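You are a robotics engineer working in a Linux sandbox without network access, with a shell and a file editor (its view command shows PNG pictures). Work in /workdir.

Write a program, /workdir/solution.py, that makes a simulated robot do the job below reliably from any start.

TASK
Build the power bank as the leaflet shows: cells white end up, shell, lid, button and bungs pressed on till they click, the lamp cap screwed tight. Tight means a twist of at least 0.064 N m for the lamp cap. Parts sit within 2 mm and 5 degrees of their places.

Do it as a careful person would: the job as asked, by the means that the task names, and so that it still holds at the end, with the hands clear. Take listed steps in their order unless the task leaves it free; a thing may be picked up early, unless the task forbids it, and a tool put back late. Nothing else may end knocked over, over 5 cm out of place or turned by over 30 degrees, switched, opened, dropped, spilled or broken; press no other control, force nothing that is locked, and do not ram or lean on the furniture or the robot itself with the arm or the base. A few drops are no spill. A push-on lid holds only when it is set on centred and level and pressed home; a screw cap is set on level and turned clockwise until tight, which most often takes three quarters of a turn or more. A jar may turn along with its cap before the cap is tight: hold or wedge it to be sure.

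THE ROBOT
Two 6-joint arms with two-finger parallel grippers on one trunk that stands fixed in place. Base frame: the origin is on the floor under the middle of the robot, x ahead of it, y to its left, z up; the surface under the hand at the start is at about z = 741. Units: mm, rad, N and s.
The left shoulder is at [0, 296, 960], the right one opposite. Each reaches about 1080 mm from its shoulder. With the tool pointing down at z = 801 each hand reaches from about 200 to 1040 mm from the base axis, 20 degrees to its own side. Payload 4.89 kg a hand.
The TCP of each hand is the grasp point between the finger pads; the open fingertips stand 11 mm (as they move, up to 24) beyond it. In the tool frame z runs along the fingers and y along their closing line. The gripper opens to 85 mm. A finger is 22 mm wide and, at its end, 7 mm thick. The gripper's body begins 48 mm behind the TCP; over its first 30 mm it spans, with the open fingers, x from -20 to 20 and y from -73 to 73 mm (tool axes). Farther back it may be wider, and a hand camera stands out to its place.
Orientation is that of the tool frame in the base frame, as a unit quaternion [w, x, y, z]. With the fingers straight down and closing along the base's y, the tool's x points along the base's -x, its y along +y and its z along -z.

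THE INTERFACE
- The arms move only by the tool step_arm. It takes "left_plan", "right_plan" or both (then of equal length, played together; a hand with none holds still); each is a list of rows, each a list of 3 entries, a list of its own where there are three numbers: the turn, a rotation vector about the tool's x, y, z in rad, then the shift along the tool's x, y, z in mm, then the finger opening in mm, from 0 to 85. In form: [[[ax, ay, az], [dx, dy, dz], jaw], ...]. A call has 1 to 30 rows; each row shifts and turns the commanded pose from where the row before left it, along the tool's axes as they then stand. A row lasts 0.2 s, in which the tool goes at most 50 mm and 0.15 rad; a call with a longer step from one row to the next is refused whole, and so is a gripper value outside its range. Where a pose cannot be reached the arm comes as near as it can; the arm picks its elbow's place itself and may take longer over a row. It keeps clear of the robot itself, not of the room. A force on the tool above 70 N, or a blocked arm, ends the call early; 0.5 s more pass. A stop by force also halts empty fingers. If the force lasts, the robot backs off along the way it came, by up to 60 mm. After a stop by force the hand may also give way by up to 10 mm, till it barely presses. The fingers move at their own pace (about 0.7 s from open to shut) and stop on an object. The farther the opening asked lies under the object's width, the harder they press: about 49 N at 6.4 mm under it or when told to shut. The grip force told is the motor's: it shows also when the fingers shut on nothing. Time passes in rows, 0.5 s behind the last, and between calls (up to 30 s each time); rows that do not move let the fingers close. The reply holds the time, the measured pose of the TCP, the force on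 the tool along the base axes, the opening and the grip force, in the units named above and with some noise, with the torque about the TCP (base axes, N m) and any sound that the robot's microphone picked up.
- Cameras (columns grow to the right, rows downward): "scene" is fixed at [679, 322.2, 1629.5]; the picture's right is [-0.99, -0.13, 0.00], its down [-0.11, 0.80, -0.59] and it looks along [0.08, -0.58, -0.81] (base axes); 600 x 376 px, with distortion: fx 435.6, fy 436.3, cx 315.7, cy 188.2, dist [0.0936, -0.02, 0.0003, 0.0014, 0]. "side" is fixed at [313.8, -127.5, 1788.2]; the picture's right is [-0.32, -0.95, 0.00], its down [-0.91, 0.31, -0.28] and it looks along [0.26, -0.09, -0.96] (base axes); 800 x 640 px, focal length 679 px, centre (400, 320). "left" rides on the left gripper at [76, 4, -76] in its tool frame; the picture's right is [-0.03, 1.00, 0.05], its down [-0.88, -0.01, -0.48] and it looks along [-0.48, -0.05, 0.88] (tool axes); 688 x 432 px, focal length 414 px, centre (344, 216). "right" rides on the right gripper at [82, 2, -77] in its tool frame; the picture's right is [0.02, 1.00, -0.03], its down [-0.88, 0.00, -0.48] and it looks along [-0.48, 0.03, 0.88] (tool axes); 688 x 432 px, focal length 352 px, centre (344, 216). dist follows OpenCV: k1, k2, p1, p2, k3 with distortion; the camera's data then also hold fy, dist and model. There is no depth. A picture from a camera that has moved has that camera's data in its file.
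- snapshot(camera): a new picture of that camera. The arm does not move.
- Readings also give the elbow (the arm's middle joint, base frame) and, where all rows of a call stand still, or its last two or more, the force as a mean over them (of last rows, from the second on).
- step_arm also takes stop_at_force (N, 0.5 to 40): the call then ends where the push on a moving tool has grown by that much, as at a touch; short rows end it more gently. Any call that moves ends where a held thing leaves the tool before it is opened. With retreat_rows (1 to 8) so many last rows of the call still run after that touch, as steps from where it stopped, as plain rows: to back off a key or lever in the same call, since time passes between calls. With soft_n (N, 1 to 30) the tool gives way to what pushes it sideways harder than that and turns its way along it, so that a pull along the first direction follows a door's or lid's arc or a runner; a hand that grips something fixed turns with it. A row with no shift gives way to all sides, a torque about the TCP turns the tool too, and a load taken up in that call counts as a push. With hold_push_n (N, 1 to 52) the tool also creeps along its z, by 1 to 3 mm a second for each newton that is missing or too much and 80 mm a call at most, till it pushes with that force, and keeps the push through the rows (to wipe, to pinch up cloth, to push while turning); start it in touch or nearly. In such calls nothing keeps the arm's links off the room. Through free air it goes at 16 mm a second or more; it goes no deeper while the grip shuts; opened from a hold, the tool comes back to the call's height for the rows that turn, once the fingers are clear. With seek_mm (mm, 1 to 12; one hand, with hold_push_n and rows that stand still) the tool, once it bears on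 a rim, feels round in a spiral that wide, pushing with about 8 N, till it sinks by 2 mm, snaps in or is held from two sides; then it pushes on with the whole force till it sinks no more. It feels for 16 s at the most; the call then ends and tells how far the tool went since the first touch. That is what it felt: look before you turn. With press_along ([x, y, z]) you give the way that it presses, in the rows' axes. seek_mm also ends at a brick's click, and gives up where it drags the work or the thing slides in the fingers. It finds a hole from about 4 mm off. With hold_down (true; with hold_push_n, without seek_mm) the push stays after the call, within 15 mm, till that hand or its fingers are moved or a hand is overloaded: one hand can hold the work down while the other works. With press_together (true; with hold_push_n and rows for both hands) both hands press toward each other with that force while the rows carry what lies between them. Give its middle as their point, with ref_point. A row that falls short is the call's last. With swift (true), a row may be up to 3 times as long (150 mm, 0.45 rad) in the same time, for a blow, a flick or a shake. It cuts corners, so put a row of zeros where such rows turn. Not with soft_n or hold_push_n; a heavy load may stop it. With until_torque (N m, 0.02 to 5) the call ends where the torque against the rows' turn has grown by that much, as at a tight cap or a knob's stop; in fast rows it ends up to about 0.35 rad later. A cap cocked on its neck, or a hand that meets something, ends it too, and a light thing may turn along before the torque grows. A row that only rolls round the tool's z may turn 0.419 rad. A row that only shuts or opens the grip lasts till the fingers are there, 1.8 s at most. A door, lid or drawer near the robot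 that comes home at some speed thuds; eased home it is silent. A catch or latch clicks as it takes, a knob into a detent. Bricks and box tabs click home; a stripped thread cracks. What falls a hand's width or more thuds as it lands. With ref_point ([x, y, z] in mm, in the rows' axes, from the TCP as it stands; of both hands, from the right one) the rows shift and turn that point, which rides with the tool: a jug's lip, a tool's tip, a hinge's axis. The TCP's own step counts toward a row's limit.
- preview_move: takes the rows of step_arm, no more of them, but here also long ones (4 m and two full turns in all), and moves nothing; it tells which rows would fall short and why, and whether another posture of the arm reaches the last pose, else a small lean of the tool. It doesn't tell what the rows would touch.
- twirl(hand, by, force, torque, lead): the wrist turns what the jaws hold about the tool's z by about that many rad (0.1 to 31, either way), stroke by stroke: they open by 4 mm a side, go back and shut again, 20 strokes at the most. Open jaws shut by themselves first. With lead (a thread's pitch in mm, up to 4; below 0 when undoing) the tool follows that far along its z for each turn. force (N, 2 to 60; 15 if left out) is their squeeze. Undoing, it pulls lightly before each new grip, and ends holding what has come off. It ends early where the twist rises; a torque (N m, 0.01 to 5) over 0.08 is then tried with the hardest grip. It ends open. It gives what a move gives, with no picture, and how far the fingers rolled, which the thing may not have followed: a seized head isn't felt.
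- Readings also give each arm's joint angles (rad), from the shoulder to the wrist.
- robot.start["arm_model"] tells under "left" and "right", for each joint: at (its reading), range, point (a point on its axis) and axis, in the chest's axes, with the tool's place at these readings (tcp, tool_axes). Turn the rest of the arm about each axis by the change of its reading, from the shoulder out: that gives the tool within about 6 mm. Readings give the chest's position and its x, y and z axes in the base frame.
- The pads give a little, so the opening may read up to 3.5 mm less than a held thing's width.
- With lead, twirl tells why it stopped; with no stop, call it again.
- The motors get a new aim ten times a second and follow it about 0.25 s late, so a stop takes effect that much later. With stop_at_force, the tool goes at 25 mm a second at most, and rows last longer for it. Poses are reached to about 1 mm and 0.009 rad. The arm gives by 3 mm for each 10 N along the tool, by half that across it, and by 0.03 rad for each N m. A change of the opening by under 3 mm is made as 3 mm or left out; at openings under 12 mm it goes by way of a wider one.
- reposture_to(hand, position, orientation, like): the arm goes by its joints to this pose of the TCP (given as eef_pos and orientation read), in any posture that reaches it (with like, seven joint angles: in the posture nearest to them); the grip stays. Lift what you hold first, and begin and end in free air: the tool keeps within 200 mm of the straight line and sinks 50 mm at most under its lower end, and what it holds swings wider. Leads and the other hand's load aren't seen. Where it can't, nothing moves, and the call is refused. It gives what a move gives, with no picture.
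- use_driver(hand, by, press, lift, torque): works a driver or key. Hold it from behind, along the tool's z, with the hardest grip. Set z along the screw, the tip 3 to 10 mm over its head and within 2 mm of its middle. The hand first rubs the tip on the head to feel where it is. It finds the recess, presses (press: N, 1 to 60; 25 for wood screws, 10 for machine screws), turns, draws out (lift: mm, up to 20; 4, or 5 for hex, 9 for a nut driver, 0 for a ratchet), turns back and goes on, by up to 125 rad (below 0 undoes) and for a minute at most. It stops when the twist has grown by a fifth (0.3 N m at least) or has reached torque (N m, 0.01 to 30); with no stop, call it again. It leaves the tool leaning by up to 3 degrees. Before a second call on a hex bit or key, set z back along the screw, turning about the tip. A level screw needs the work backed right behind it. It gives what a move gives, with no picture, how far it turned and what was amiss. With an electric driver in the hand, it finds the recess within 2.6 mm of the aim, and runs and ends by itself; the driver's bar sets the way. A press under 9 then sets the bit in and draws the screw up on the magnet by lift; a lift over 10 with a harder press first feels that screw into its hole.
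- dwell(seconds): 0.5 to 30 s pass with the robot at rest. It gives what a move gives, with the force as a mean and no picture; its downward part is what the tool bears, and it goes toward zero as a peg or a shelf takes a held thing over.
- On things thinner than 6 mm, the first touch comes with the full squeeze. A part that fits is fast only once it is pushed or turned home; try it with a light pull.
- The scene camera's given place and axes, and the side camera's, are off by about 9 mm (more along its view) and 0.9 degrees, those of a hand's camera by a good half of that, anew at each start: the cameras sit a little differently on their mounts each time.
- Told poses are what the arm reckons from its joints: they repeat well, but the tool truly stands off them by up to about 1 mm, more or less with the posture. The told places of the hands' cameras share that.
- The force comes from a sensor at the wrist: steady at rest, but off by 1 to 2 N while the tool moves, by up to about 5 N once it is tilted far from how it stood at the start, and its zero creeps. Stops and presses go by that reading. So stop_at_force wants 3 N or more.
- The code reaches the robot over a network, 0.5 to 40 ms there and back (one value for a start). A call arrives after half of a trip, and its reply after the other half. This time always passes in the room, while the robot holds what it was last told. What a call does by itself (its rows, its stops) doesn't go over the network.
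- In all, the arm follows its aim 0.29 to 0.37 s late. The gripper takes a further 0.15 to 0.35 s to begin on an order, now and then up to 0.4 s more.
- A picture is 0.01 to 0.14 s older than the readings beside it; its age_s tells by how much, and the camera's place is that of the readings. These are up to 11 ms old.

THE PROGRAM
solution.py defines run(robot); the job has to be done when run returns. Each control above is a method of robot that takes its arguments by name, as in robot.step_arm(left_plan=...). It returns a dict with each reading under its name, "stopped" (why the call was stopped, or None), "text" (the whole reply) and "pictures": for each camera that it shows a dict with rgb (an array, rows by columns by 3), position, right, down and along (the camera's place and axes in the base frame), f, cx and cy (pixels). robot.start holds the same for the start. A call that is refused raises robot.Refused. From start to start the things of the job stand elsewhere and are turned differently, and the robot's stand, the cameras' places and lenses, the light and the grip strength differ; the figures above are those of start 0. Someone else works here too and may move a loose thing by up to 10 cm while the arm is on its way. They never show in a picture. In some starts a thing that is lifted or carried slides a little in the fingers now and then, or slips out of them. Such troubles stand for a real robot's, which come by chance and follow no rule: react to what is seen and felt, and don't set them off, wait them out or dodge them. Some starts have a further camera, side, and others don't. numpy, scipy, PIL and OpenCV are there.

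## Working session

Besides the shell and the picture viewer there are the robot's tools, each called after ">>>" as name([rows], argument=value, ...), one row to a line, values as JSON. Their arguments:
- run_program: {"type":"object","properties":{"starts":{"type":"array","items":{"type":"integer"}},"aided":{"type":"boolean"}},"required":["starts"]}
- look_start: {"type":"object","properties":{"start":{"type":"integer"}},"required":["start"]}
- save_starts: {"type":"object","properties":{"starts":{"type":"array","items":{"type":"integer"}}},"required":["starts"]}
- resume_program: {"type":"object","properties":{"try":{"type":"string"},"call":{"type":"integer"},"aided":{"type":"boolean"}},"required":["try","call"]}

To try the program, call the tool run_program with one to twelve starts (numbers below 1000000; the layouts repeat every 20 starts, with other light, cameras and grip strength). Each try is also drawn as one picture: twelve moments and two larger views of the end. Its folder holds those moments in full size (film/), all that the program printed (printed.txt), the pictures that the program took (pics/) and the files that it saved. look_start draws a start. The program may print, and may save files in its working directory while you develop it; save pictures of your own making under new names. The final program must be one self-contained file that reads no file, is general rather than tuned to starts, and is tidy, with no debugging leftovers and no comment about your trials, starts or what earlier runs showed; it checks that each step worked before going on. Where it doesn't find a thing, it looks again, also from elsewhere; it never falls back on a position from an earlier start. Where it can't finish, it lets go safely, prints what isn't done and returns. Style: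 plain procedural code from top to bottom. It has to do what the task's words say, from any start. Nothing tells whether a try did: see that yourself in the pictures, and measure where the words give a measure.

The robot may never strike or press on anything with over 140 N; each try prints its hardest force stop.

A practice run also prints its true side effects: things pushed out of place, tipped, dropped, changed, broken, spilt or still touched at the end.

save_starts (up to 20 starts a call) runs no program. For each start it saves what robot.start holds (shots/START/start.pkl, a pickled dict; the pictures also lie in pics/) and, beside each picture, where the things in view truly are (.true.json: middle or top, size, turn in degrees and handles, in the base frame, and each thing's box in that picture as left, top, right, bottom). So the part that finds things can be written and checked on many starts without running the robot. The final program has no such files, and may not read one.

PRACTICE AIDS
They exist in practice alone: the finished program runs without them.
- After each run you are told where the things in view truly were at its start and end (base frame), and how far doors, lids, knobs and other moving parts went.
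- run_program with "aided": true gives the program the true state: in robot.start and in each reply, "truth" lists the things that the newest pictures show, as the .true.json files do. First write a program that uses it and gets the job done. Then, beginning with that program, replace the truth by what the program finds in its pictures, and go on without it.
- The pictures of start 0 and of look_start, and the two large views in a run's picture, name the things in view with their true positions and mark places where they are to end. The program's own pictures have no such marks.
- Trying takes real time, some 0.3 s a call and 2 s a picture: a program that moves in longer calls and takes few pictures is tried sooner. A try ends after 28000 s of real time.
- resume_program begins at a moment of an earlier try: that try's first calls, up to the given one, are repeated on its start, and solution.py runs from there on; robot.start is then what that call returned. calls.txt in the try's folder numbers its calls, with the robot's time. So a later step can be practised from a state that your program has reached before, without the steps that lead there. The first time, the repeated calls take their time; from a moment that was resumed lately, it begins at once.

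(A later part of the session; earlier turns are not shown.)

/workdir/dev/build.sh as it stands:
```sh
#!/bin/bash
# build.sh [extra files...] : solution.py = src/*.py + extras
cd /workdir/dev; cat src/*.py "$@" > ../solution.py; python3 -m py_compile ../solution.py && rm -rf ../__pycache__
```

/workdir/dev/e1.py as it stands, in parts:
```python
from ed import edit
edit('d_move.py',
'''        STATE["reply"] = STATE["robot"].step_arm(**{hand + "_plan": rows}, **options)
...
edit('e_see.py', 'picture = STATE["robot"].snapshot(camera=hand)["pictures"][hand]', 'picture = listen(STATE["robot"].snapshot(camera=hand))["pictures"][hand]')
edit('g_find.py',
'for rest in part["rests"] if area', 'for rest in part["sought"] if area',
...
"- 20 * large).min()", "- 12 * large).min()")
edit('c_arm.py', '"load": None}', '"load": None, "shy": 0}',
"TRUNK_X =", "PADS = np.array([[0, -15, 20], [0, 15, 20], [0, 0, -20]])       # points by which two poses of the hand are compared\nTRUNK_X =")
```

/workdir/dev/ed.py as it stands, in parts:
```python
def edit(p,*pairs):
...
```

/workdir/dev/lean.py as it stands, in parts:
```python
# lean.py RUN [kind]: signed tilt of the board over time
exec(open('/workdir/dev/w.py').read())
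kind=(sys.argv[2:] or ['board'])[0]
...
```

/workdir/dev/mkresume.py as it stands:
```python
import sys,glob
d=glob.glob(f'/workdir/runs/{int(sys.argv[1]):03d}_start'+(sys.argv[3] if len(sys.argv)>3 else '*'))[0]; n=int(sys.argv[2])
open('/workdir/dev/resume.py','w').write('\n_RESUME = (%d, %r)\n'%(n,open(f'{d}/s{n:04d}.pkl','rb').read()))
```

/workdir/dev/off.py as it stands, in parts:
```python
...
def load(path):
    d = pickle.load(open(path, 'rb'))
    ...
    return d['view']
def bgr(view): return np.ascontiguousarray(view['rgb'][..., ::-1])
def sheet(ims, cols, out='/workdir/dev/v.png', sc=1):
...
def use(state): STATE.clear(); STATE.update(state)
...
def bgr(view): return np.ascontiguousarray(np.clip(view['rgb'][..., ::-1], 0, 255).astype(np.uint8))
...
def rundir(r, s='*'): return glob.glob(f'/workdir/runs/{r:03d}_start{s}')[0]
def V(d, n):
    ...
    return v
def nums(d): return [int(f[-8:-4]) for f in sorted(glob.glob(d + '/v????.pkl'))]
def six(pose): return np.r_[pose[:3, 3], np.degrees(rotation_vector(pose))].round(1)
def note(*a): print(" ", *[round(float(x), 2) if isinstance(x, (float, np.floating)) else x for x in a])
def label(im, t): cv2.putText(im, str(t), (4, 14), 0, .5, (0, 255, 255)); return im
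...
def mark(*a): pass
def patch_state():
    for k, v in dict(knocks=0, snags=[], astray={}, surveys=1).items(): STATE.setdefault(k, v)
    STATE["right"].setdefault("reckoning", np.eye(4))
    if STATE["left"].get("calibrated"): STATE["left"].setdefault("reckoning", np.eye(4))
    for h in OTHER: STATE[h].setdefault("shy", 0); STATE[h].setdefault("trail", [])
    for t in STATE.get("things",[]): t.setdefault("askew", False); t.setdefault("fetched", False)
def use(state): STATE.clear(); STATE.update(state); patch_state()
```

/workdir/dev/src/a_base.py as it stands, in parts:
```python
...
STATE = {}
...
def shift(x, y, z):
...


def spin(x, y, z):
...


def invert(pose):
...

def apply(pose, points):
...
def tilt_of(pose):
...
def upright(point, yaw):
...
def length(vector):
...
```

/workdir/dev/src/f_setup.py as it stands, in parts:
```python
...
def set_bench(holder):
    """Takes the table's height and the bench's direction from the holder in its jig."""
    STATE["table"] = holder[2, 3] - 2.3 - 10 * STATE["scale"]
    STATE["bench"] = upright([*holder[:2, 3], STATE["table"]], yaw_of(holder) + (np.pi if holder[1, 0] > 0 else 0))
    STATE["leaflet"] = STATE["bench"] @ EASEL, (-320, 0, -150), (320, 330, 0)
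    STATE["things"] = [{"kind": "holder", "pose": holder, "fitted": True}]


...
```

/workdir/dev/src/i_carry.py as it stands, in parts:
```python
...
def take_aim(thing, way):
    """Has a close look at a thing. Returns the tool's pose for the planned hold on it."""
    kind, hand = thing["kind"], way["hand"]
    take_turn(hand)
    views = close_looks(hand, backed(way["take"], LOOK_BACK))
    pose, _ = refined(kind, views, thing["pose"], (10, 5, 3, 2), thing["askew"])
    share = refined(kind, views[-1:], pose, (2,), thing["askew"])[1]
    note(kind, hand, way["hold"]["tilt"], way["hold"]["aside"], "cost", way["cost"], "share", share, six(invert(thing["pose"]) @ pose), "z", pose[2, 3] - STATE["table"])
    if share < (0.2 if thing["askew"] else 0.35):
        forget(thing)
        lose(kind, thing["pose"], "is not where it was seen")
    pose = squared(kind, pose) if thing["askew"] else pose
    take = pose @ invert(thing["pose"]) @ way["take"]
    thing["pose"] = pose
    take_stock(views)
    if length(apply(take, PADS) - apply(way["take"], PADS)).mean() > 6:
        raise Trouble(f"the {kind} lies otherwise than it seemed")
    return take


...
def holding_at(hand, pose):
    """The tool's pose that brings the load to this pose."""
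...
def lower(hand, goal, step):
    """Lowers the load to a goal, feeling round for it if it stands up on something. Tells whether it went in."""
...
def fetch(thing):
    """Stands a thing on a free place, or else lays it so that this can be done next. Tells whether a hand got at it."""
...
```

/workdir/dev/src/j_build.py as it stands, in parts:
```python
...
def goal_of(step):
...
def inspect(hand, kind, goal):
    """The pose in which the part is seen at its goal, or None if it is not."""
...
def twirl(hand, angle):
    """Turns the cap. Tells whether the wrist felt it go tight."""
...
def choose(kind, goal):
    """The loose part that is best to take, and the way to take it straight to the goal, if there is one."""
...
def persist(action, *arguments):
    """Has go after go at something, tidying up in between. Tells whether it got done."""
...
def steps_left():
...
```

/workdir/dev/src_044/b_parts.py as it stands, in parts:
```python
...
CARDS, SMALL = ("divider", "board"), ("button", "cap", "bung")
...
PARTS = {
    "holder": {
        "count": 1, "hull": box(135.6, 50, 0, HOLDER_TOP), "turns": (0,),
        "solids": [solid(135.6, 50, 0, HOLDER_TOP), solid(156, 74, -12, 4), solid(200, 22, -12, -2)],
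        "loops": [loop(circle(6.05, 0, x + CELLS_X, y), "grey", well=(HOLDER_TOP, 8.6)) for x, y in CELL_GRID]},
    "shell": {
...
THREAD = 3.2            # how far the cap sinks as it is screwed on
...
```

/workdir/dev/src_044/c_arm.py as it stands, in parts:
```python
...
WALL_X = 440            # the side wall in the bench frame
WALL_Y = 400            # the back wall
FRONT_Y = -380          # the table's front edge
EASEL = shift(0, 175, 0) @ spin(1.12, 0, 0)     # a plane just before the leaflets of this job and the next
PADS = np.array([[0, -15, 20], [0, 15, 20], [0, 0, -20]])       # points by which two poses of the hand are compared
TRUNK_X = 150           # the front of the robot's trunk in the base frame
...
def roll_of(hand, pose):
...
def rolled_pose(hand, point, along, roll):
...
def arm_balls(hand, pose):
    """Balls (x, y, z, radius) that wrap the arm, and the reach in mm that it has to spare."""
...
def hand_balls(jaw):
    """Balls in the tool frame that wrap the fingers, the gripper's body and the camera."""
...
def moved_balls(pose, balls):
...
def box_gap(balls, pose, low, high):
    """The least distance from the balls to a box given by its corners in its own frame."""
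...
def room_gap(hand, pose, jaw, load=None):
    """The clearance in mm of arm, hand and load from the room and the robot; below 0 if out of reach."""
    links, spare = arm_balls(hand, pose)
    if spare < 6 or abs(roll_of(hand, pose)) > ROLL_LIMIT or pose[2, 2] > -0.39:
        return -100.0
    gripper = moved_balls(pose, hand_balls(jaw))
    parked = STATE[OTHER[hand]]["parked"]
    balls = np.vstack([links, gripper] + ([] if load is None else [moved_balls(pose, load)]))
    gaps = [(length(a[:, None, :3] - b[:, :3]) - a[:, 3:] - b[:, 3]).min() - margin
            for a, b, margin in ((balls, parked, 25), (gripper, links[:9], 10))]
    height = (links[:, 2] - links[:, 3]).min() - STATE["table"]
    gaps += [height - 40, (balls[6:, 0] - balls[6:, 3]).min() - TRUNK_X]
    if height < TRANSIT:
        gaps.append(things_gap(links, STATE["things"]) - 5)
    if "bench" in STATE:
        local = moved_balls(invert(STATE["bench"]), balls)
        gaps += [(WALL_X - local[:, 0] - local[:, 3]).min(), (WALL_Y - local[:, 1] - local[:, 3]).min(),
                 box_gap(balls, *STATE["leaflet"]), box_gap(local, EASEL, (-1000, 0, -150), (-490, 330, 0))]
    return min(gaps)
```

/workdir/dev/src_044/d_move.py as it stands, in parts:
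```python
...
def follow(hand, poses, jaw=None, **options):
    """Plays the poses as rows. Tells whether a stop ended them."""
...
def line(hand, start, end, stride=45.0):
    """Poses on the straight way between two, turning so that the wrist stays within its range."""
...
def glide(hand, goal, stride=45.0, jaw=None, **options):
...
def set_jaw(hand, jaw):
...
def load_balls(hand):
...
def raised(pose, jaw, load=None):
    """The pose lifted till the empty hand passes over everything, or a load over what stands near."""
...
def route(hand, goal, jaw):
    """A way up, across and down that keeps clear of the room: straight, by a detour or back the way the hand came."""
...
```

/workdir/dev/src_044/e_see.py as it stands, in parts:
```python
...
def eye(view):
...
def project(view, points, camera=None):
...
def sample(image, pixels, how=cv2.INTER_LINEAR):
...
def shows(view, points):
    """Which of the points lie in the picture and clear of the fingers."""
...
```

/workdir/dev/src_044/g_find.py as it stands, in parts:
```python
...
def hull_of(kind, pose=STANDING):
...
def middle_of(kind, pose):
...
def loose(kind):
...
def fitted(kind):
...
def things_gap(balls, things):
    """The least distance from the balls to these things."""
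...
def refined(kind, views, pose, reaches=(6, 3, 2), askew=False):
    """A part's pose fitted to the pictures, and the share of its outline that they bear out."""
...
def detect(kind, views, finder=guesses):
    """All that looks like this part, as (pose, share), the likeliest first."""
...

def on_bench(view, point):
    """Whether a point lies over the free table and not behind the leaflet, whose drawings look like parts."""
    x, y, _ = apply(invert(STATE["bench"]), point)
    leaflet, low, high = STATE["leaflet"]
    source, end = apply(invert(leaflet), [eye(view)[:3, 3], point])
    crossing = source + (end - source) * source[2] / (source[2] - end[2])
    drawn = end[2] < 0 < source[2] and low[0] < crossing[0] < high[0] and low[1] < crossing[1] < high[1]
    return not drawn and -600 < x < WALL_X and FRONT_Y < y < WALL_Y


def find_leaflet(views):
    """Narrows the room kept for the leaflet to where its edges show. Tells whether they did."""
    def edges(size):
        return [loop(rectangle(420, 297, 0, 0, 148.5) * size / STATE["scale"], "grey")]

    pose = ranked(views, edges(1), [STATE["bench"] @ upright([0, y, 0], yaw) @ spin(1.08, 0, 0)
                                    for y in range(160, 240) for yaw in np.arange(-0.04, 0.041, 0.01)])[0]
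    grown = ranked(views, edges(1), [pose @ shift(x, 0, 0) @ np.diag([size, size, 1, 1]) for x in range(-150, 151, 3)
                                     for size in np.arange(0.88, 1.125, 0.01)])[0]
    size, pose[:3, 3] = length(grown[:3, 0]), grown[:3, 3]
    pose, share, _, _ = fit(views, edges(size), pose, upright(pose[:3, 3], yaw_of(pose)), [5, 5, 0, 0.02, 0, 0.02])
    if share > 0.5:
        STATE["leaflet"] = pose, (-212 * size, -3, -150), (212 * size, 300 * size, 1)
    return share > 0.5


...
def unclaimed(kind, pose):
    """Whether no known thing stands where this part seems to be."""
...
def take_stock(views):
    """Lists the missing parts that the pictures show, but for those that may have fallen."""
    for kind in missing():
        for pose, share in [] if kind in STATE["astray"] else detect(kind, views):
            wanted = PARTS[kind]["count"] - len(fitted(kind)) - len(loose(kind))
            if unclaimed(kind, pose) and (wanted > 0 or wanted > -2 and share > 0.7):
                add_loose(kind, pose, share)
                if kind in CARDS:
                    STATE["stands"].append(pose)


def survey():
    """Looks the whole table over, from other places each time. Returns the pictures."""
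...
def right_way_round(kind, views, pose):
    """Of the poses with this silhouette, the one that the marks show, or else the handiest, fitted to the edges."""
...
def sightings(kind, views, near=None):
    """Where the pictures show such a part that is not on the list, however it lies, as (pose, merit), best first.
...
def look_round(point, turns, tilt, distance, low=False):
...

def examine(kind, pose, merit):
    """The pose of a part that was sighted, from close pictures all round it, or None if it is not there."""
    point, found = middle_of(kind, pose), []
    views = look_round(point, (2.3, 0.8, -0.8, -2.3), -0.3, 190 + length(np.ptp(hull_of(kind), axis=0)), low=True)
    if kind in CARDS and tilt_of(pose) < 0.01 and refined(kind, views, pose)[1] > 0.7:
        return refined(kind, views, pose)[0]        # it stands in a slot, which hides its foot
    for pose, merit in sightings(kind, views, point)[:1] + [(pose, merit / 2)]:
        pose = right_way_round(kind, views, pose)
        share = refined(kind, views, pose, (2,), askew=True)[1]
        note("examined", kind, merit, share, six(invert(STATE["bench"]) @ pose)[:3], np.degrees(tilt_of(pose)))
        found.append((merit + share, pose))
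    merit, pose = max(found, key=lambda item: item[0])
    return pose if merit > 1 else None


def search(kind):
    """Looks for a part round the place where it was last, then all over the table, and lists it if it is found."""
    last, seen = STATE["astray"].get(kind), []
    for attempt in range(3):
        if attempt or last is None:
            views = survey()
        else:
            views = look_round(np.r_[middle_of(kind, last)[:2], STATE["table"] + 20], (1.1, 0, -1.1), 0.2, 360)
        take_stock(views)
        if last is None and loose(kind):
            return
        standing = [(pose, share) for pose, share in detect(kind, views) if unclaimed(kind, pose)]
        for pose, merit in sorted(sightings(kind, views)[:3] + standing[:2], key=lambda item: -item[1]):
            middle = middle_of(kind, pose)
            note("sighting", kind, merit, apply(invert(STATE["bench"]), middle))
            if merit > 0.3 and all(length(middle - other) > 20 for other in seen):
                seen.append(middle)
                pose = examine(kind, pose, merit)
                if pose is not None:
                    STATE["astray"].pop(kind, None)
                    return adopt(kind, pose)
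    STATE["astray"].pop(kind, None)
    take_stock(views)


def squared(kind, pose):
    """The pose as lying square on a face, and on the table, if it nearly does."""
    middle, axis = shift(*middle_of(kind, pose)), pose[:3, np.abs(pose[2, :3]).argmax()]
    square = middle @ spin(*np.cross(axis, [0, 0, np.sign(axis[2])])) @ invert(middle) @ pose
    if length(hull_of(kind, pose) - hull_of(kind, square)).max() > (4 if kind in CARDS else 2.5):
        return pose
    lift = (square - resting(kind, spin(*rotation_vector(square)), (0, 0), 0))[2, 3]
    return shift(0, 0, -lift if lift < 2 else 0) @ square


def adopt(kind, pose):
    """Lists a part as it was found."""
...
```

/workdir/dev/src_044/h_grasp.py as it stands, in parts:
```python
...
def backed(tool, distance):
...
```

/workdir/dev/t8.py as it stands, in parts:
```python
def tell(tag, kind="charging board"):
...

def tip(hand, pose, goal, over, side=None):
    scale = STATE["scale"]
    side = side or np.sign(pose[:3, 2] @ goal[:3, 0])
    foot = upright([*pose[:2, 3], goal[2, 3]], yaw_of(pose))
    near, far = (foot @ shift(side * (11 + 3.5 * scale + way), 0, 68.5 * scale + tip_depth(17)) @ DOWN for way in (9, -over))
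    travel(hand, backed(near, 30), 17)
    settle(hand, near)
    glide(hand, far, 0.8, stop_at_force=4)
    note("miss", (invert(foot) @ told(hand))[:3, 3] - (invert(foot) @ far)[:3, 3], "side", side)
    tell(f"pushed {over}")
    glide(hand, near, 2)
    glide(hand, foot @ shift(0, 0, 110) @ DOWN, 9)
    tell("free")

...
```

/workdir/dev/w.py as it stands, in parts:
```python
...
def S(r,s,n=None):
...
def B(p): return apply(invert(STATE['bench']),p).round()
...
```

View /workdir/dev/v.png

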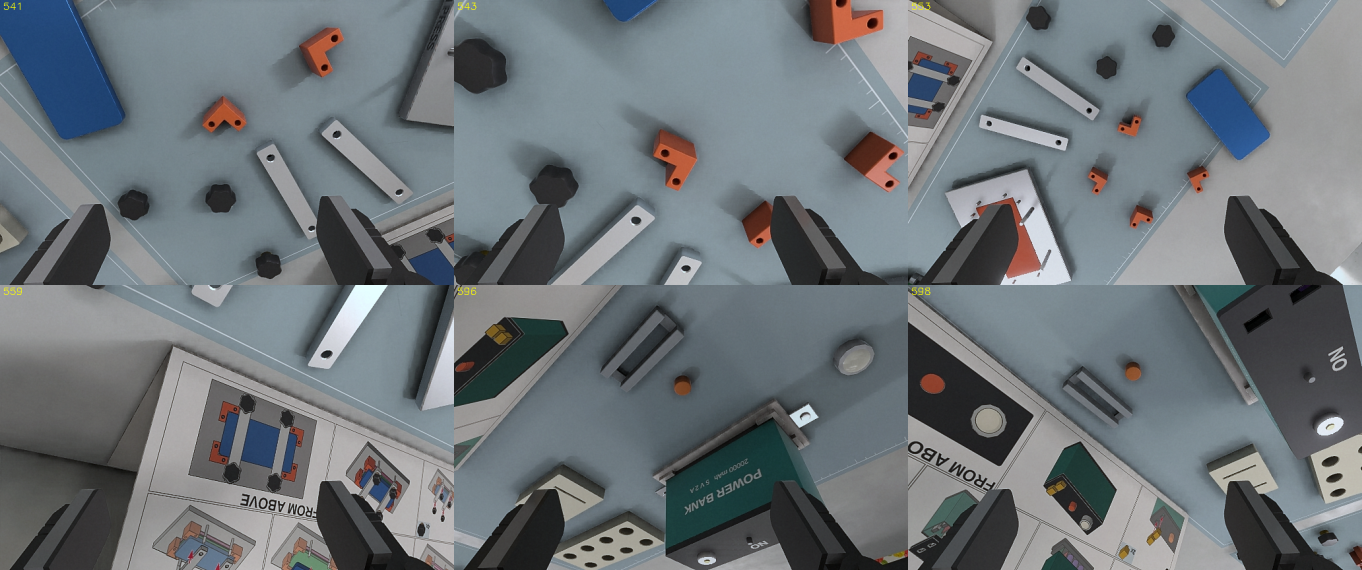

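```bash
cd /workdir/dev; python3 - <<'EOF'
import glob,re,numpy as np
R={};L={};S={}
for f in glob.glob('/workdir/runs/0[34]*/notes.txt'):
    k=None
    for l in open(f):
        m=re.match(r'(\d+) (\w+) (right|left) \S+ \S+ cost \S+ share (\S+)',l)
        if m: k=m[2]; R.setdefault(k,[]).append((float(m[4]),f.split('/')[3][1:].replace('_start',','),m[1]))
        m=re.match(r'(\d+) last look (\S+)',l)
        if m: L.setdefault(k,[]).append((float(m[2]),f.split('/')[3][1:].replace('_start',','),m[1]))
        m=re.match(r'(\d+) SEEN (\w+) (\S+)',l)
        if m: S.setdefault(m[2],[]).append((float(m[3]),f.split('/')[3][1:].replace('_start',','),m[1]))
for D in (R,L,S):
    for k,v in D.items(): print(k,len(v),np.median([a[0] for a in v]),*[f'{a[0]}@{a[1]},{a[2]}' for a in sorted(v)[:5]])
    print()
EOF
cat d1.py | head -40
```

```text
divider 63 0.74 0.53@31,111,265 0.69@30,92,289 0.69@44,156,308 0.7@30,93,321 0.7@30,95,448
board 50 1.0 0.81@43,104,404 0.82@43,104,441 0.83@42,104,403 0.83@42,104,722 0.84@42,104,873
spacer 59 0.87 0.44@36,104,380 0.51@36,104,337 0.54@44,156,49 0.62@44,156,381 0.62@44,156,412
cell 325 0.86 0.71@31,106,137 0.73@31,107,120 0.73@31,116,163 0.74@31,107,154 0.75@31,102,133
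plate 66 0.98 0.47@31,114,761 0.48@31,114,498 0.66@31,114,558 0.68@31,114,527 0.68@31,114,662
shell 100 0.86 0.47@31,107,445 0.49@30,99,443 0.65@31,104,384 0.67@31,109,396 0.67@47,162,469
lid 48 0.865 0.0@31,102,508 0.74@31,107,483 0.75@31,105,559 0.77@30,93,539 0.78@30,92,519
button 59 1.0 0.0@47,171,774 0.43@47,167,543 0.93@31,100,644 0.93@31,105,613 0.93@31,116,519
cap 55 0.96 0.79@36,104,527 0.84@33,104,159 0.92@31,110,589 0.92@31,116,548 0.92@44,128,638
bung 112 1.0 0.78@30,92,694 0.79@47,169,637 0.8@31,101,607 0.8@31,109,589 0.82@31,106,621

board 43 0.63 0.0@31,111,302 0.29@44,132,304 0.34@47,166,317 0.37@47,164,326 0.45@44,141,337
spacer 55 0.55 0.0@31,101,380 0.42@44,156,60 0.44@30,93,385 0.45@31,101,407 0.45@44,123,340
cell 321 0.81 0.45@31,111,153 0.52@44,123,114 0.53@47,170,110 0.54@30,93,143 0.55@31,106,115
divider 41 0.69 0.22@30,88,319 0.4@44,123,275 0.43@44,128,309 0.47@47,171,314 0.49@30,83,295
plate 62 0.94 0.0@44,138,363 0.36@31,114,533 0.38@31,114,772 0.4@31,114,707 0.43@31,114,737
shell 96 0.77 0.27@47,162,431 0.45@31,109,402 0.45@31,111,516 0.46@31,104,388 0.5@44,156,476
lid 45 0.81 0.0@47,167,483 0.68@44,139,471 0.69@30,95,666 0.7@44,138,496 0.71@30,98,507
button 47 0.97 0.0@31,100,491 0.0@47,164,574 0.7@31,105,597 0.7@47,165,581 0.83@30,83,635
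cap 50 0.745 0.0@31,107,565 0.31@47,170,568 0.32@31,110,568 0.38@30,93,607 0.41@44,133,623
bung 106 0.92 0.0@30,92,634 0.0@44,141,668 0.72@44,117,740 0.76@30,83,759 0.76@30,93,657

board 76 0.55 0.38@44,132,318 0.42@47,165,362 0.43@44,156,375 0.44@31,111,374 0.47@44,141,354
cell 312 1.0 0.88@44,133,252 0.9@44,133,191 0.92@47,165,241 0.92@47,171,249 0.96@44,135,231
divider 39 0.75 0.51@47,171,327 0.55@44,133,309 0.58@30,93,340 0.58@31,116,319 0.59@31,107,325
spacer 39 0.72 0.58@44,156,438 0.6@31,114,400 0.61@31,101,425 0.61@31,104,356 0.61@47,171,387
plate 38 0.97 0.84@31,102,423 0.86@30,95,613 0.88@31,104,380 0.88@31,109,392 0.9@31,111,475
shell 38 0.695 0.61@31,100,432 0.61@31,110,502 0.63@31,111,555 0.64@31,109,424 0.65@30,92,515
lid 38 0.9299999999999999 0.7@31,109,463 0.78@31,102,561 0.79@31,105,586 0.79@44,156,579 0.79@47,162,614
button 37 0.82 0.58@30,95,710 0.6@31,111,610 0.6@47,165,627 0.68@31,109,489 0.7@31,104,544
cap 64 0.96 0.89@30,95,774 0.92@30,95,783 0.93@31,111,647 0.94@44,117,662 0.94@47,169,597
bung 74 0.98 0.76@31,111,680 0.77@30,95,841 0.79@31,111,738 0.81@30,95,816 0.83@30,88,683

exec(open('off.py').read())
kinds=sys.argv[1].split(',') if len(sys.argv)>1 and sys.argv[1]!='all' else ['cell','divider','board','spacer','plate','shell','lid','cap','button','bung']
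starts=[int(a) for a in sys.argv[2:]] or range(20,40)
T={}
for s in starts:
    V=views(s,'survey'); use(V[-1][2]); STATE['scale']=V[0][2]['scale']
    STATE['table']=STATE['right']['holder'][2,3]-12.3-10*(STATE['scale']-1); set_bench(STATE['right']['holder'])
    vs=[v for t,v,st in V if v['hand']=='right' or s not in (20,38,39)]
    STATE['things']=[]
    lp,ls=find_leaflet(vs); lp=invert(STATE['bench'])@lp
    line=f'{s}:'+(' leaf %s %.2f %.2f %.2f'%(lp[:2,3].round(),yaw_of(lp),tilt_of(lp),ls) if 'lid' in kinds else '')
    for k in kinds:
        t0=time.time(); F=detect(k,vs); T[k]=T.get(k,0)+time.time()-t0
        tr=[t for t in TRUTH[s-20] if NAMES[t['name']]==k]
        STATE['things']+=[dict(kind=k,pose=p,fitted=False) for p,sh in F[:1]]
        good=[];bad=[];hit=set()
        for p,sh in F:
            d=[length(middle_of(k,p)[:2]-t['centre'][:2]) for t in tr]
            if d and min(d)<6: good.append((sh,min(d))); hit.add(np.argmin(d))
            else: bad.append((sh,apply(invert(STATE['bench']),middle_of(k,p))))
        miss=[apply(invert(STATE['bench']),t['centre'])[:2].round() for i,t in enumerate(tr) if i not in hit]
        line+=f' |{k[:3]} '+('%.2f/%.1f'%(min(g[0] for g in good),max(g[1] for g in good)) if good else '')+''.join(' MISS%s'%m for m in miss)+''.join(' x%.2f(%d,%d)'%(b[0],b[1][0],b[1][1]) for b in bad[:4 if k=='bung' else 2])
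    print(line)
print({k:round(v/len(starts),1) for k,v in T.items()})
```

```bash
cd /workdir/dev; python3 - <<'EOF'
exec(open('/workdir/dev/w.py').read())
S(47,167,539); print([(B(t['pose'][:3,3]),t['share']) for t in loose('button')])
R={}
for f in glob.glob('/workdir/runs/0[34]*/notes.txt'):
    for l in open(f):
        m=re.match(r'(\d+) examined (\w+) (\S+) (\S+)',l)
        if m: k=(m[2],f.split('/')[3][1:].replace('_start',',')+','+m[1]); R[k]=max(R.get(k,0),float(m[3])+float(m[4]))
for kind in PARTS: print(kind,*[f'{v:.2f}@{k}' if v<1.35 else f'{v:.2f}' for v,k in sorted((v,k[1]) for k,v in R.items() if k[0]==kind)[:12]])
# route
d=rundir(47,171); print([n for n in nums(d) if 440<n<560])
v=V(d,445); th=loose('shell')[0]
def look_at(*a,**k): return v
def take_turn(h): pass
def pick_up(t,w): globals()['W']=w
def set_down(*a): pass
fetch(th); print(W['hand'],W['cost'],six(invert(STATE['bench'])@W['goal']),six(invert(STATE['bench'])@th['pose']))
V(d,465); h='right'; jaw=STATE[h]['jaw']; load=load_balls(h)
goal=raised(holding_at(h,W['goal']),jaw,load); first=STATE[h]['aim']
print(B(first[:3,3]),first[:3,2],roll_of(h,first),room_gap(h,first,jaw,load),B(goal[:3,3]),goal[:3,2],roll_of(h,goal),room_gap(h,goal,jaw,load))
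for p in line(h,first,goal,25):
    p=raised(shift(0,0,-200)@p,jaw,load); print(B(p[:3,3]),round(room_gap(h,p,jaw,load)),round(arm_balls(h,p)[1]),end='; ')
EOF
```

```text
[(array([-520.,    6.,   -0.]), np.float64(0.75))]
holder
shell 1.37 1.40 1.58 1.64 1.67 1.76
lid 1.70 1.71 1.76 1.84 1.85
spacer 1.28@36,104,372 1.29@36,104,277 1.86 1.89 1.91 1.93 1.95
plate 1.45 1.60 1.62 1.62 1.62 1.63 1.63 1.63 1.64 1.64 1.64 1.64
cell 1.38 1.41 1.45 1.46 1.59 1.60 1.62 1.70 1.72 1.72
divider 1.13@37,104,292 1.42 1.64 1.64 1.68 1.68 1.68 1.68 1.69 1.69 1.70 1.70
board 0.86@31,111,327 0.91@31,111,319 1.57 1.58 1.60 1.61 1.61 1.62 1.63
cap 0.44@36,104,501 1.36 1.88 1.90 1.92 1.94
button 0.89@47,167,577 0.89@47,167,581 1.18@47,167,561 1.76 1.93 1.95 1.95 1.95 1.96 1.97 1.97 1.97
bung 1.48 1.62 1.68 1.69 1.72 1.73 1.78 1.79 1.81 1.83 1.84
[441, 443, 445, 447, 449, 460, 465, 475, 478, 480, 491, 496, 504, 506, 508, 514, 519, 528, 530, 532, 543, 549]
  free 96 [0.   0.   0.06 0.08]
right 7.104915427341409 [ -80.  -241.8   28.7   -0.   127.3  127.3] [265.7 219.3  27.5 -77.9  53.7 -53.7]
[289. 149.  80.] [ 0.37 -0.67 -0.65] -2.0960106217549823 26.14576110736965 [  -7. -245.   80.] [ 0.76  0.1  -0.65] -2.9235091862697318 57.82675735649059
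[274. 129.  82.] 4 58; [259. 110.  83.] -14 83; [245.  90.  84.] 8 107; [230.  70.  85.] 7 131; [215.  51.  86.] 6 156; [200.  31.  87.] 25 179; [185.  11.  95.] 43 203; [170.  -9.  95.] 45 226; [156. -28. 137.] 46 248; [141. -48. 155.] 48 268; [126. -68. 154.] 49 291; [111. -87. 161.] 51 306; [  96. -107.  160.] 53 285; [  81. -127.  160.] 54 265; [  67. -147.  159.] 55 245; [  52. -166.  159.] 57 227; [  37. -186.  121.] 58 207; [  22. -206.   86.] 58 192; [   7. -226.   81.] 58 178; [  -7. -245.   80.] 58 164; 
```

```bash
cd /workdir/dev; cat > r1.py <<'EOF'
exec(open('/workdir/dev/w.py').read())
d=rundir(47,171)
v=V(d,445); th=loose('shell')[0]
def look_at(*a,**k): return v
def take_turn(h): pass
def pick_up(t,w): globals()['W']=w
def set_down(*a): pass
fetch(th)
V(d,465); h='right'; jaw=STATE[h]['jaw']; load=load_balls(h)
goal=raised(holding_at(h,W['goal']),jaw,load); first=STATE[h]['aim']
print(B(STATE['leaflet'][0][:3,3]),STATE['leaflet'][1:])
for p in [first]+line(h,first,goal,25)[:5]:
    p=raised(shift(0,0,-200)@p,jaw,load); links=arm_balls(h,p)[0]
    print([round(box_gap(b,*STATE['leaflet'])) for b in (links,moved_balls(p,hand_balls(jaw)),moved_balls(p,load))],round(things_gap(links,STATE['things'])),round(room_gap(h,p,jaw,load)))
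try:
    R=route(h,goal,jaw); print(len(R),[list(B(p[:3,3])) for p in R[::3]])
except Trouble as e: print(e)
EOF
python3 r1.py
```

```text
  free 96 [0.   0.   0.06 0.08]
[-10. 203.   0.] ((np.float64(-222.60000000000005), -3, -150), (np.float64(222.60000000000005), np.float64(315.00000000000006), 1))
[114, 75, 26] 75 26
[137, 93, 4] 74 4
[159, 114, -14] 79 -14
[182, 127, 8] 83 8
[204, 140, 7] 76 7
[227, 156, 6] 72 6
no free way for the right hand
```

```bash
cd /workdir/dev; python3 - <<'EOF'
from ed import edit
edit('d_move.py','''    if "bench" in STATE:
        for point in''','''    if "bench" in STATE:
        for way in (90, 180):
            forward = shift(*-way * STATE["bench"][:3, 1])
            hubs += [[forward @ first], [forward @ last], [forward @ first, forward @ last]]
        for point in''')
edit('c_arm.py','''EASEL = shift(0, 175, 0) @ spin(1.12, 0, 0)     # a plane just before the leaflets of this job and the next
''','''NEXT_X = -420           # where the things of the job next to this one begin
EASEL = shift(0, 175, 0) @ spin(1.12, 0, 0)     # a plane just before the leaflets of both jobs
''','''        gaps += [(WALL_X - local[:, 0] - local[:, 3]).min(), (WALL_Y - local[:, 1] - local[:, 3]).min(),
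                 box_gap(balls, *STATE["leaflet"]), box_gap(local, EASEL, (-1000, 0, -150), (-490, 330, 0))]
''','''        gaps += [(WALL_X - local[:, 0] - local[:, 3]).min(), (WALL_Y - local[:, 1] - local[:, 3]).min(),
                 box_gap(balls, *STATE["leaflet"]), box_gap(balls, *STATE["next leaflet"])]
''')
edit('f_setup.py','''(320, 330, 0)
''','''(320, 330, 0)
    STATE["next leaflet"] = STATE["bench"] @ EASEL, (-1100, 0, -150), (-490, 330, 0)
''')
edit('g_find.py',('def on_bench','def find_leaflet'),'''def on_bench(view, point):
    """Whether a point lies over the free table and not behind a leaflet, whose drawings look like parts."""
    for leaflet, low, high in (STATE["leaflet"], STATE["next leaflet"]):
        source, end = apply(invert(leaflet), [eye(view)[:3, 3], point])
        crossing = source + (end - source) * source[2] / (source[2] - end[2])
        if end[2] < 0 < source[2] and low[0] < crossing[0] < high[0] and low[1] < crossing[1] < high[1]:
            return False
    x, y, _ = apply(invert(STATE["bench"]), point)
    return NEXT_X - 180 < x < WALL_X and FRONT_Y < y < WALL_Y


def foreign(pose):
    """Whether this place lies among the things of the next job."""
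    return (invert(STATE["bench"]) @ pose)[0, 3] < NEXT_X


''','if unclaimed(kind, pose) and (wanted > 0','if unclaimed(kind, pose) and not foreign(pose) and (wanted > 0',
('def examine','def squared'),'''def examine(kind, pose, merit):
    """How well close pictures all round a sighted part bear it out, from 0 to 2, and its pose in them."""
    point, found = middle_of(kind, pose), []
    views = look_round(point, (2.3, 0.8, -0.8, -2.3), -0.3, 190 + length(np.ptp(hull_of(kind), axis=0)), low=True)
    if kind in CARDS and tilt_of(pose) < 0.01 and refined(kind, views, pose)[1] > 0.7:
        return 2.0, refined(kind, views, pose)[0]       # it stands in a slot, which hides its foot
    for pose, merit in sightings(kind, views, point)[:1] + [(pose, merit / 2)]:
        pose = right_way_round(kind, views, pose)
        share = refined(kind, views, pose, (2,), askew=True)[1]
        note("examined", kind, merit, share, six(invert(STATE["bench"]) @ pose)[:3], np.degrees(tilt_of(pose)))
        found.append((merit + share - (0.6 if kind in SMALL else 0.3) * foreign(pose), pose))
    return max(found, key=lambda item: item[0])


def search(kind):
    """Looks for a part round the place where it was last, then all over the table, and lists it if it is found."""
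    last, seen, best, found = STATE["astray"].get(kind), [], 1.0, None
    sure = 1.5 if kind in SMALL else 1.3
    for attempt in range(3):
        if attempt or last is None:
            views = survey()
        else:
            views = look_round(np.r_[middle_of(kind, last)[:2], STATE["table"] + 20], (1.1, 0, -1.1), 0.2, 360)
        take_stock(views)
        if last is None and loose(kind):
            return
        standing = [(pose, share) for pose, share in detect(kind, views) if unclaimed(kind, pose)]
        for pose, merit in sorted(sightings(kind, views)[:4] + standing[:3], key=lambda item: foreign(item[0]) - item[1]):
            middle = middle_of(kind, pose)
            note("sighting", kind, merit, apply(invert(STATE["bench"]), middle))
            if best < sure and merit > 0.3 and all(length(middle - other) > 20 for other in seen):
                seen.append(middle)
                best, found = max((best, found), examine(kind, pose, merit), key=lambda item: item[0])
        if best >= sure:
            break
    STATE["astray"].pop(kind, None)
    if found is None:
        take_stock(views)
    else:
        adopt(kind, found)


''')
edit('i_carry.py','''    if share < (0.2 if thing["askew"] else 0.35):''','''    if share < (0.2 if thing["askew"] else 0.55 if kind in SMALL and thing["share"] < 1 else 0.35):''')
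EOF
sed -i 's/^def patch_state():/def patch_state():\n    if "bench" in STATE: STATE.setdefault("next leaflet", (STATE["bench"] @ EASEL, (-1100, 0, -150), (-490, 330, 0)))/' off.py hook.py; python3 r1.py | tail -1 | sed 's/np.float64//g'; python3 - <<'EOF'
exec(open('/workdir/dev/w.py').read())
ims=[]
for d in sorted(glob.glob('/workdir/runs/04[47]_*')):
    vs=[]
    for n in nums(d)[:16]:
        v=V(d,n)
        if 'survey' in v['tag']: vs.append(v)
    x,y=np.meshgrid(np.arange(-640,-300,2.),np.arange(260,-300,-2.))
    g=apply(STATE['bench'],np.stack([x,y,0*x+5],-1)); im=np.zeros(x.shape+(3,),np.uint8)
    for v in vs[:2]:
        m=shows(v,g); im[m]=sample(bgr(v),project(v,g))[m]
    im[::4,110]=(0,0,255); ims.append(label(im,d[-3:]))
sheet(ims,7)
EOF
```

```text
31 [[(289.0), (149.0), (80.0)], [(289.0), (104.0), (80.0)], [(272.0), (41.0), (82.0)], [(219.0), (-12.0), (86.0)], [(184.0), (-48.0), (131.0)], [(150.0), (-84.0), (156.0)], [(97.0), (-138.0), (161.0)], [(54.0), (-183.0), (145.0)], [(33.0), (-203.0), (99.0)], [(-7.0), (-245.0), (80.0)], [(-7.0), (-245.0), (80.0)]]
```

View /workdir/dev/v.png

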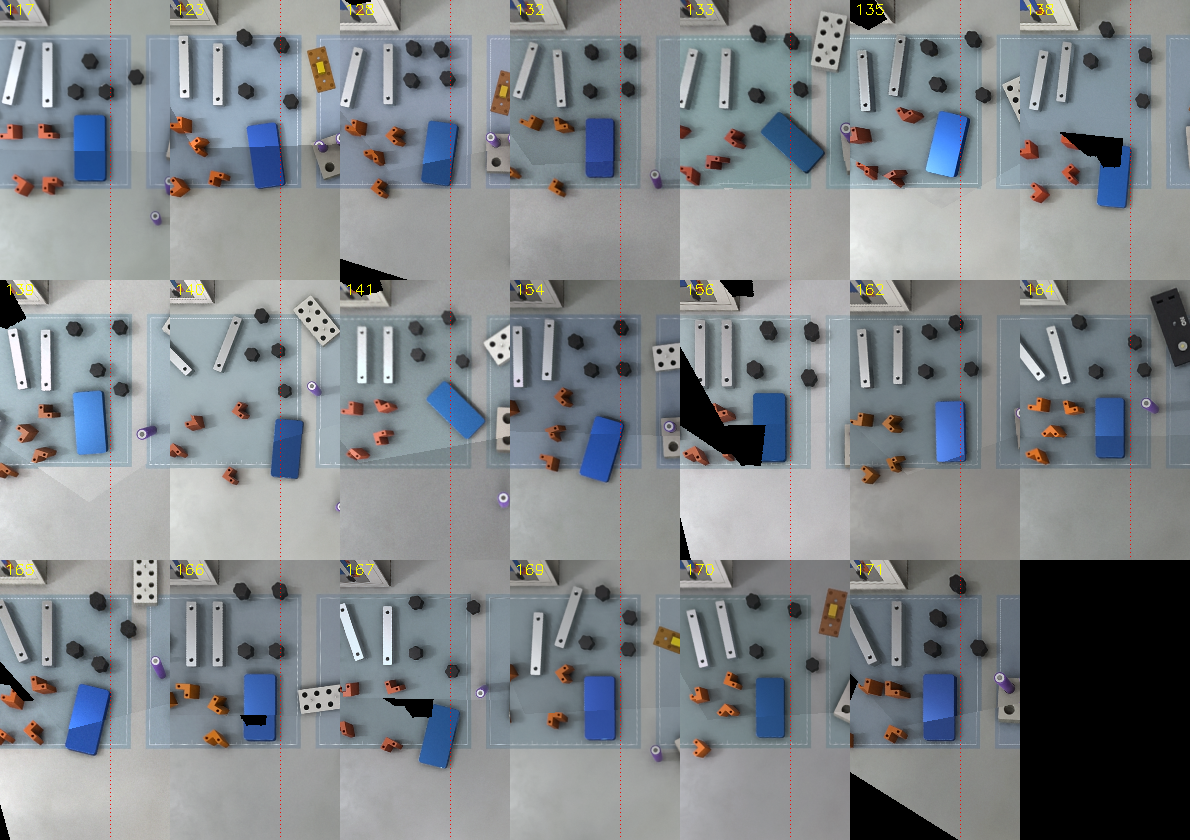

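```bash
cd /workdir/dev; grep -h twirl ../runs/04[47]_*/notes.txt | cut -c1-60 | awk '{printf "%s ", $3}'; echo; grep -h -B2 -A1 twirl ../runs/047_start169/log.txt | cut -c1-420; grep -B6 twirl ../runs/047_start169/notes.txt | cut -c1-60; python3 - <<'EOF'
s=open('t8.py').read()
s=s[:s.index('def tip(')]+'''
def wind(hand, width):
    arm = STATE[hand]
    for stroke in range(7):
        while roll_of(hand, arm["aim"] @ spin(0, 0, 0.01)) * SIGN < 2.2:
            if follow(hand, [arm["aim"] @ upright([0, 0, 0.004 * row], 0.025 * row) for row in range(1, 31)], until_torque=0.12):
                note("stop", STATE["reply"]["stopped"])
                tell("tight")
                return True
        tell("stroke")
        set_jaw(hand, width + 10)
        tell("opened")
        glide(hand, rolled_pose(hand, arm["aim"][:3, 3], arm["aim"][:3, 2], -2.9 * SIGN))
        set_jaw(hand, width - 4)
        tell("shut")

def resumed():
    global SIGN
    step = steps_left()[0]
    kind, goal = step["kind"], goal_of(step)
    thing, way = choose(kind, goal)
    hand, goal = way["hand"], way["goal"]
    pick_up(thing, way)
    lower(hand, goal, step)
    aim = STATE[hand]["aim"]
    SIGN = np.sign(roll_of(hand, aim @ spin(0, 0, 0.01)) - roll_of(hand, aim))
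    tell(f"down {SIGN}")
    STATE[hand]["load"] = None
    wind(hand, 27.7 * STATE["scale"])
    set_jaw(hand, 40)
    tell("opened")
    twirl(hand, 30.0)
    tell("twirled")
    glide(hand, backed(STATE[hand]["aim"], 45), 9, 40)
    inspect(hand, "cap", goal @ shift(0, 0, -THREAD))
    STATE["things"].append({"kind": kind, "pose": way["goal"], "fitted": True})
    for step in steps_left():
        persist(fit_part, step)
        tell("bung")
'''
open('t9.py','w').write(s)
EOF
ls ../runs/047_start169/s0* | tail -4
```

```text
18.33 1.38 18.5 1.06 18.33 2.72 18.33 4.38 16.75 18.33 3.09 18.33 1.89 16.55 18.33 0.17 18.33 4.4 18.33 4.61 18.33 1.43 18.5 3.3 18.33 0.14 18.5 0.02 17.51 18.33 1.54 17.42 16.09 18.33 0.16 
590 step_ r  955.6 [635.0, -194.3, 881.2] F [-0.3, -0.6, 2.2] M [0.1, -0.07, 0.01] o 27.5 47.8 
591 step_ r {'stop_at_force': 3} 957.5 [634.8, -193.9, 875.0] F [0.4, -0.4, 1.9] M [0.07, 0.04, 0.01] o 27.5 47.6 stopped in row 7 (right hand): the force on the tool changed by as much as was asked; the commanded pose now lies on the row's line, as far along as the tool got
592 twirl r {'hand': 'right', 'by': 30.0, 'force': 25, 'torque': 0.16, 'lead': 1.0} 1032.5 [635.6, -194.6, 871.8] F [0.3, -0.8, 1.4] M [0.14, 0.0, -0.01] o 41.6 0.0 fingers rolled: 17.418 | strokes: 8 | stopped: the twist at the wrist rose to the torque asked for
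593 step_ r  1034.3 [635.3, -194.8, 917.0] F [0.4, -0.8, 1.4] M [0.11, 0.02, -0.03] o 38.5 0.0 
566 down 0 0 -0.44 None
573 cap right 0 0 cost 0.76 share 1.0 [-1.1  0.4 -0.2  0.   
584 last look 0.74
585 grip -0.14 [0.4, -0.5, 1.5]
588 in hand 0.81 0.51 [ 0.   0.1 -0.2 -0. ] 
591 down 0 0 -1.11 None
592 twirl 17.42 the twist at the wrist rose to the torque as
../runs/047_start169/s0569.pkl
../runs/047_start169/s0597.pkl
../runs/047_start169/s0630.pkl
../runs/047_start169/s0660.pkl
```

```bash
cd /workdir/dev; python3 - <<'EOF'
exec(open('/workdir/dev/w.py').read())
for d in sorted(glob.glob('/workdir/runs/047_*'))+[rundir(44,123),rundir(44,133),rundir(44,135)]:
    out=[]
    for l in open(d+'/notes.txt'):
        if 'SEEN cap' in l or 'SEEN button' in l:
            p=pickle.load(open(f'{d}/v{int(l.split()[0]):04d}.pkl','rb')); use(p['state'])
            out+=[(l.split()[2][0],t['tilt'],round(apply(invert(fitted('holder')[0]['pose']),t['centre'])[0]-56*STATE['scale'])) for t in p['truth'] if t['name']=='charging board']
        if 'twirl' in l: out.append(l.split()[2]+' '+l.split()[3])
    print(d[-3:],*out)
EOF
python3 mkresume.py 47 569 169; ./build.sh t9.py hook.py resume.py
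```

```text
162 ('b', 4, 3) 18.5 None ('c', 4, 3) 3.3 the ('c', 4, 3)
164 ('b', 2, -2) 18.33 None ('c', 4, -2) 0.14 the ('c', 4, -3)
165 ('b', 1, 0) 18.5 None ('c', 4, -1) 0.02 the ('c', 4, -2)
166 ('b', 2, -1) 17.51 the ('c', 4, -2)
167 ('b', 1, -1) 18.33 None ('c', 4, -1) 1.54 the ('c', 4, -1)
169 ('b', 1, 0) 17.42 the ('c', 4, -1)
170 ('b', 1, -1) 16.09 the ('c', 0, -1)
171 ('b', 2, 2) 18.33 None ('c', 4, 4) 0.16 the ('c', 4, 4)
123 ('b', 1, 1) 18.5 None ('c', 4, 2) 1.06 the ('c', 4, 3)
133 ('b', 4, -3) 16.75 the ('c', 4, 3)
135 ('b', 4, 2) 18.33 None ('c', 4, -2) 3.09 the ('c', 4, -2)
```

>>> resume_program(try="047_start169", call=569, aided=true)

```text
start 169: the program ran to its end; ended at 1345 s after 185 calls; force stops 0; side effects: none; picture: runs/048_start169/film.png
truly, at the start (base frame, mm): purple cell middle [526.0, 117.0, 779.0], turned -6.0 degrees; purple cell middle [672.0, -8.0, 779.0], turned -26.0 degrees; purple cell middle [521.0, 3.0, 783.0], turned 7.0 degrees; purple cell middle [559.0, 20.0, 783.0], turned 172.0 degrees; purple cell middle [537.0, -33.0, 783.0], turned 117.0 degrees; purple cell middle [575.0, -17.0, 783.0], turned -79.0 degrees; purple cell middle [496.0, -246.0, 779.0], turned 127.0 degrees; purple cell middle [562.0, -148.0, 779.0], turned -15.0 degrees; fibre divider middle [774.0, -43.0, 781.0], turned -71.0 degrees; charging board middle [789.0, -84.0, 787.0], turned -71.0 degrees; cell spacer middle [760.0, -344.0, 765.0], turned 92.0 degrees; contact plate middle [752.0, 61.0, 752.0], turned -114.0 degrees; case shell middle [757.0, -501.0, 786.0], turned -101.0 degrees; case lid middle [558.0, -408.0, 755.0], turned -39.0 degrees; lamp cap middle [845.0, -569.0, 754.0], turned 161.0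 degrees; button cap middle [561.0, -255.0, 751.0], turned 115.0 degrees
truly, at the end (base frame, mm): purple cell middle [648.0, -208.0, 791.0], turned -101.0 degrees; purple cell middle [622.0, -206.0, 791.0], turned 29.0 degrees; purple cell middle [646.0, -234.0, 791.0], turned -64.0 degrees; purple cell middle [618.0, -256.0, 791.0], turned -162.0 degrees; purple cell middle [620.0, -232.0, 791.0], turned 142.0 degrees; purple cell middle [643.0, -259.0, 791.0], turned -158.0 degrees; purple cell middle [650.0, -184.0, 791.0], turned 122.0 degrees; purple cell middle [624.0, -181.0, 791.0], turned -20.0 degrees; fibre divider middle [629.0, -274.0, 789.0], turned 86.0 degrees; charging board middle [628.0, -295.0, 795.0], turned 85.0 degrees; cell spacer middle [634.0, -220.0, 823.0], turned -95.0 degrees; contact plate middle [634.0, -220.0, 830.0], turned -95.0 degrees; case shell middle [632.0, -237.0, 798.0], turned 85.0 degrees; case lid middle [632.0, -237.0, 841.0], turned -95.0 degrees; lamp cap middle [636.0, -196.0, 852.0], turned 100.0 degrees; button cap middle [632.0, -242.0, 849.0], turned 126.0 degrees
```

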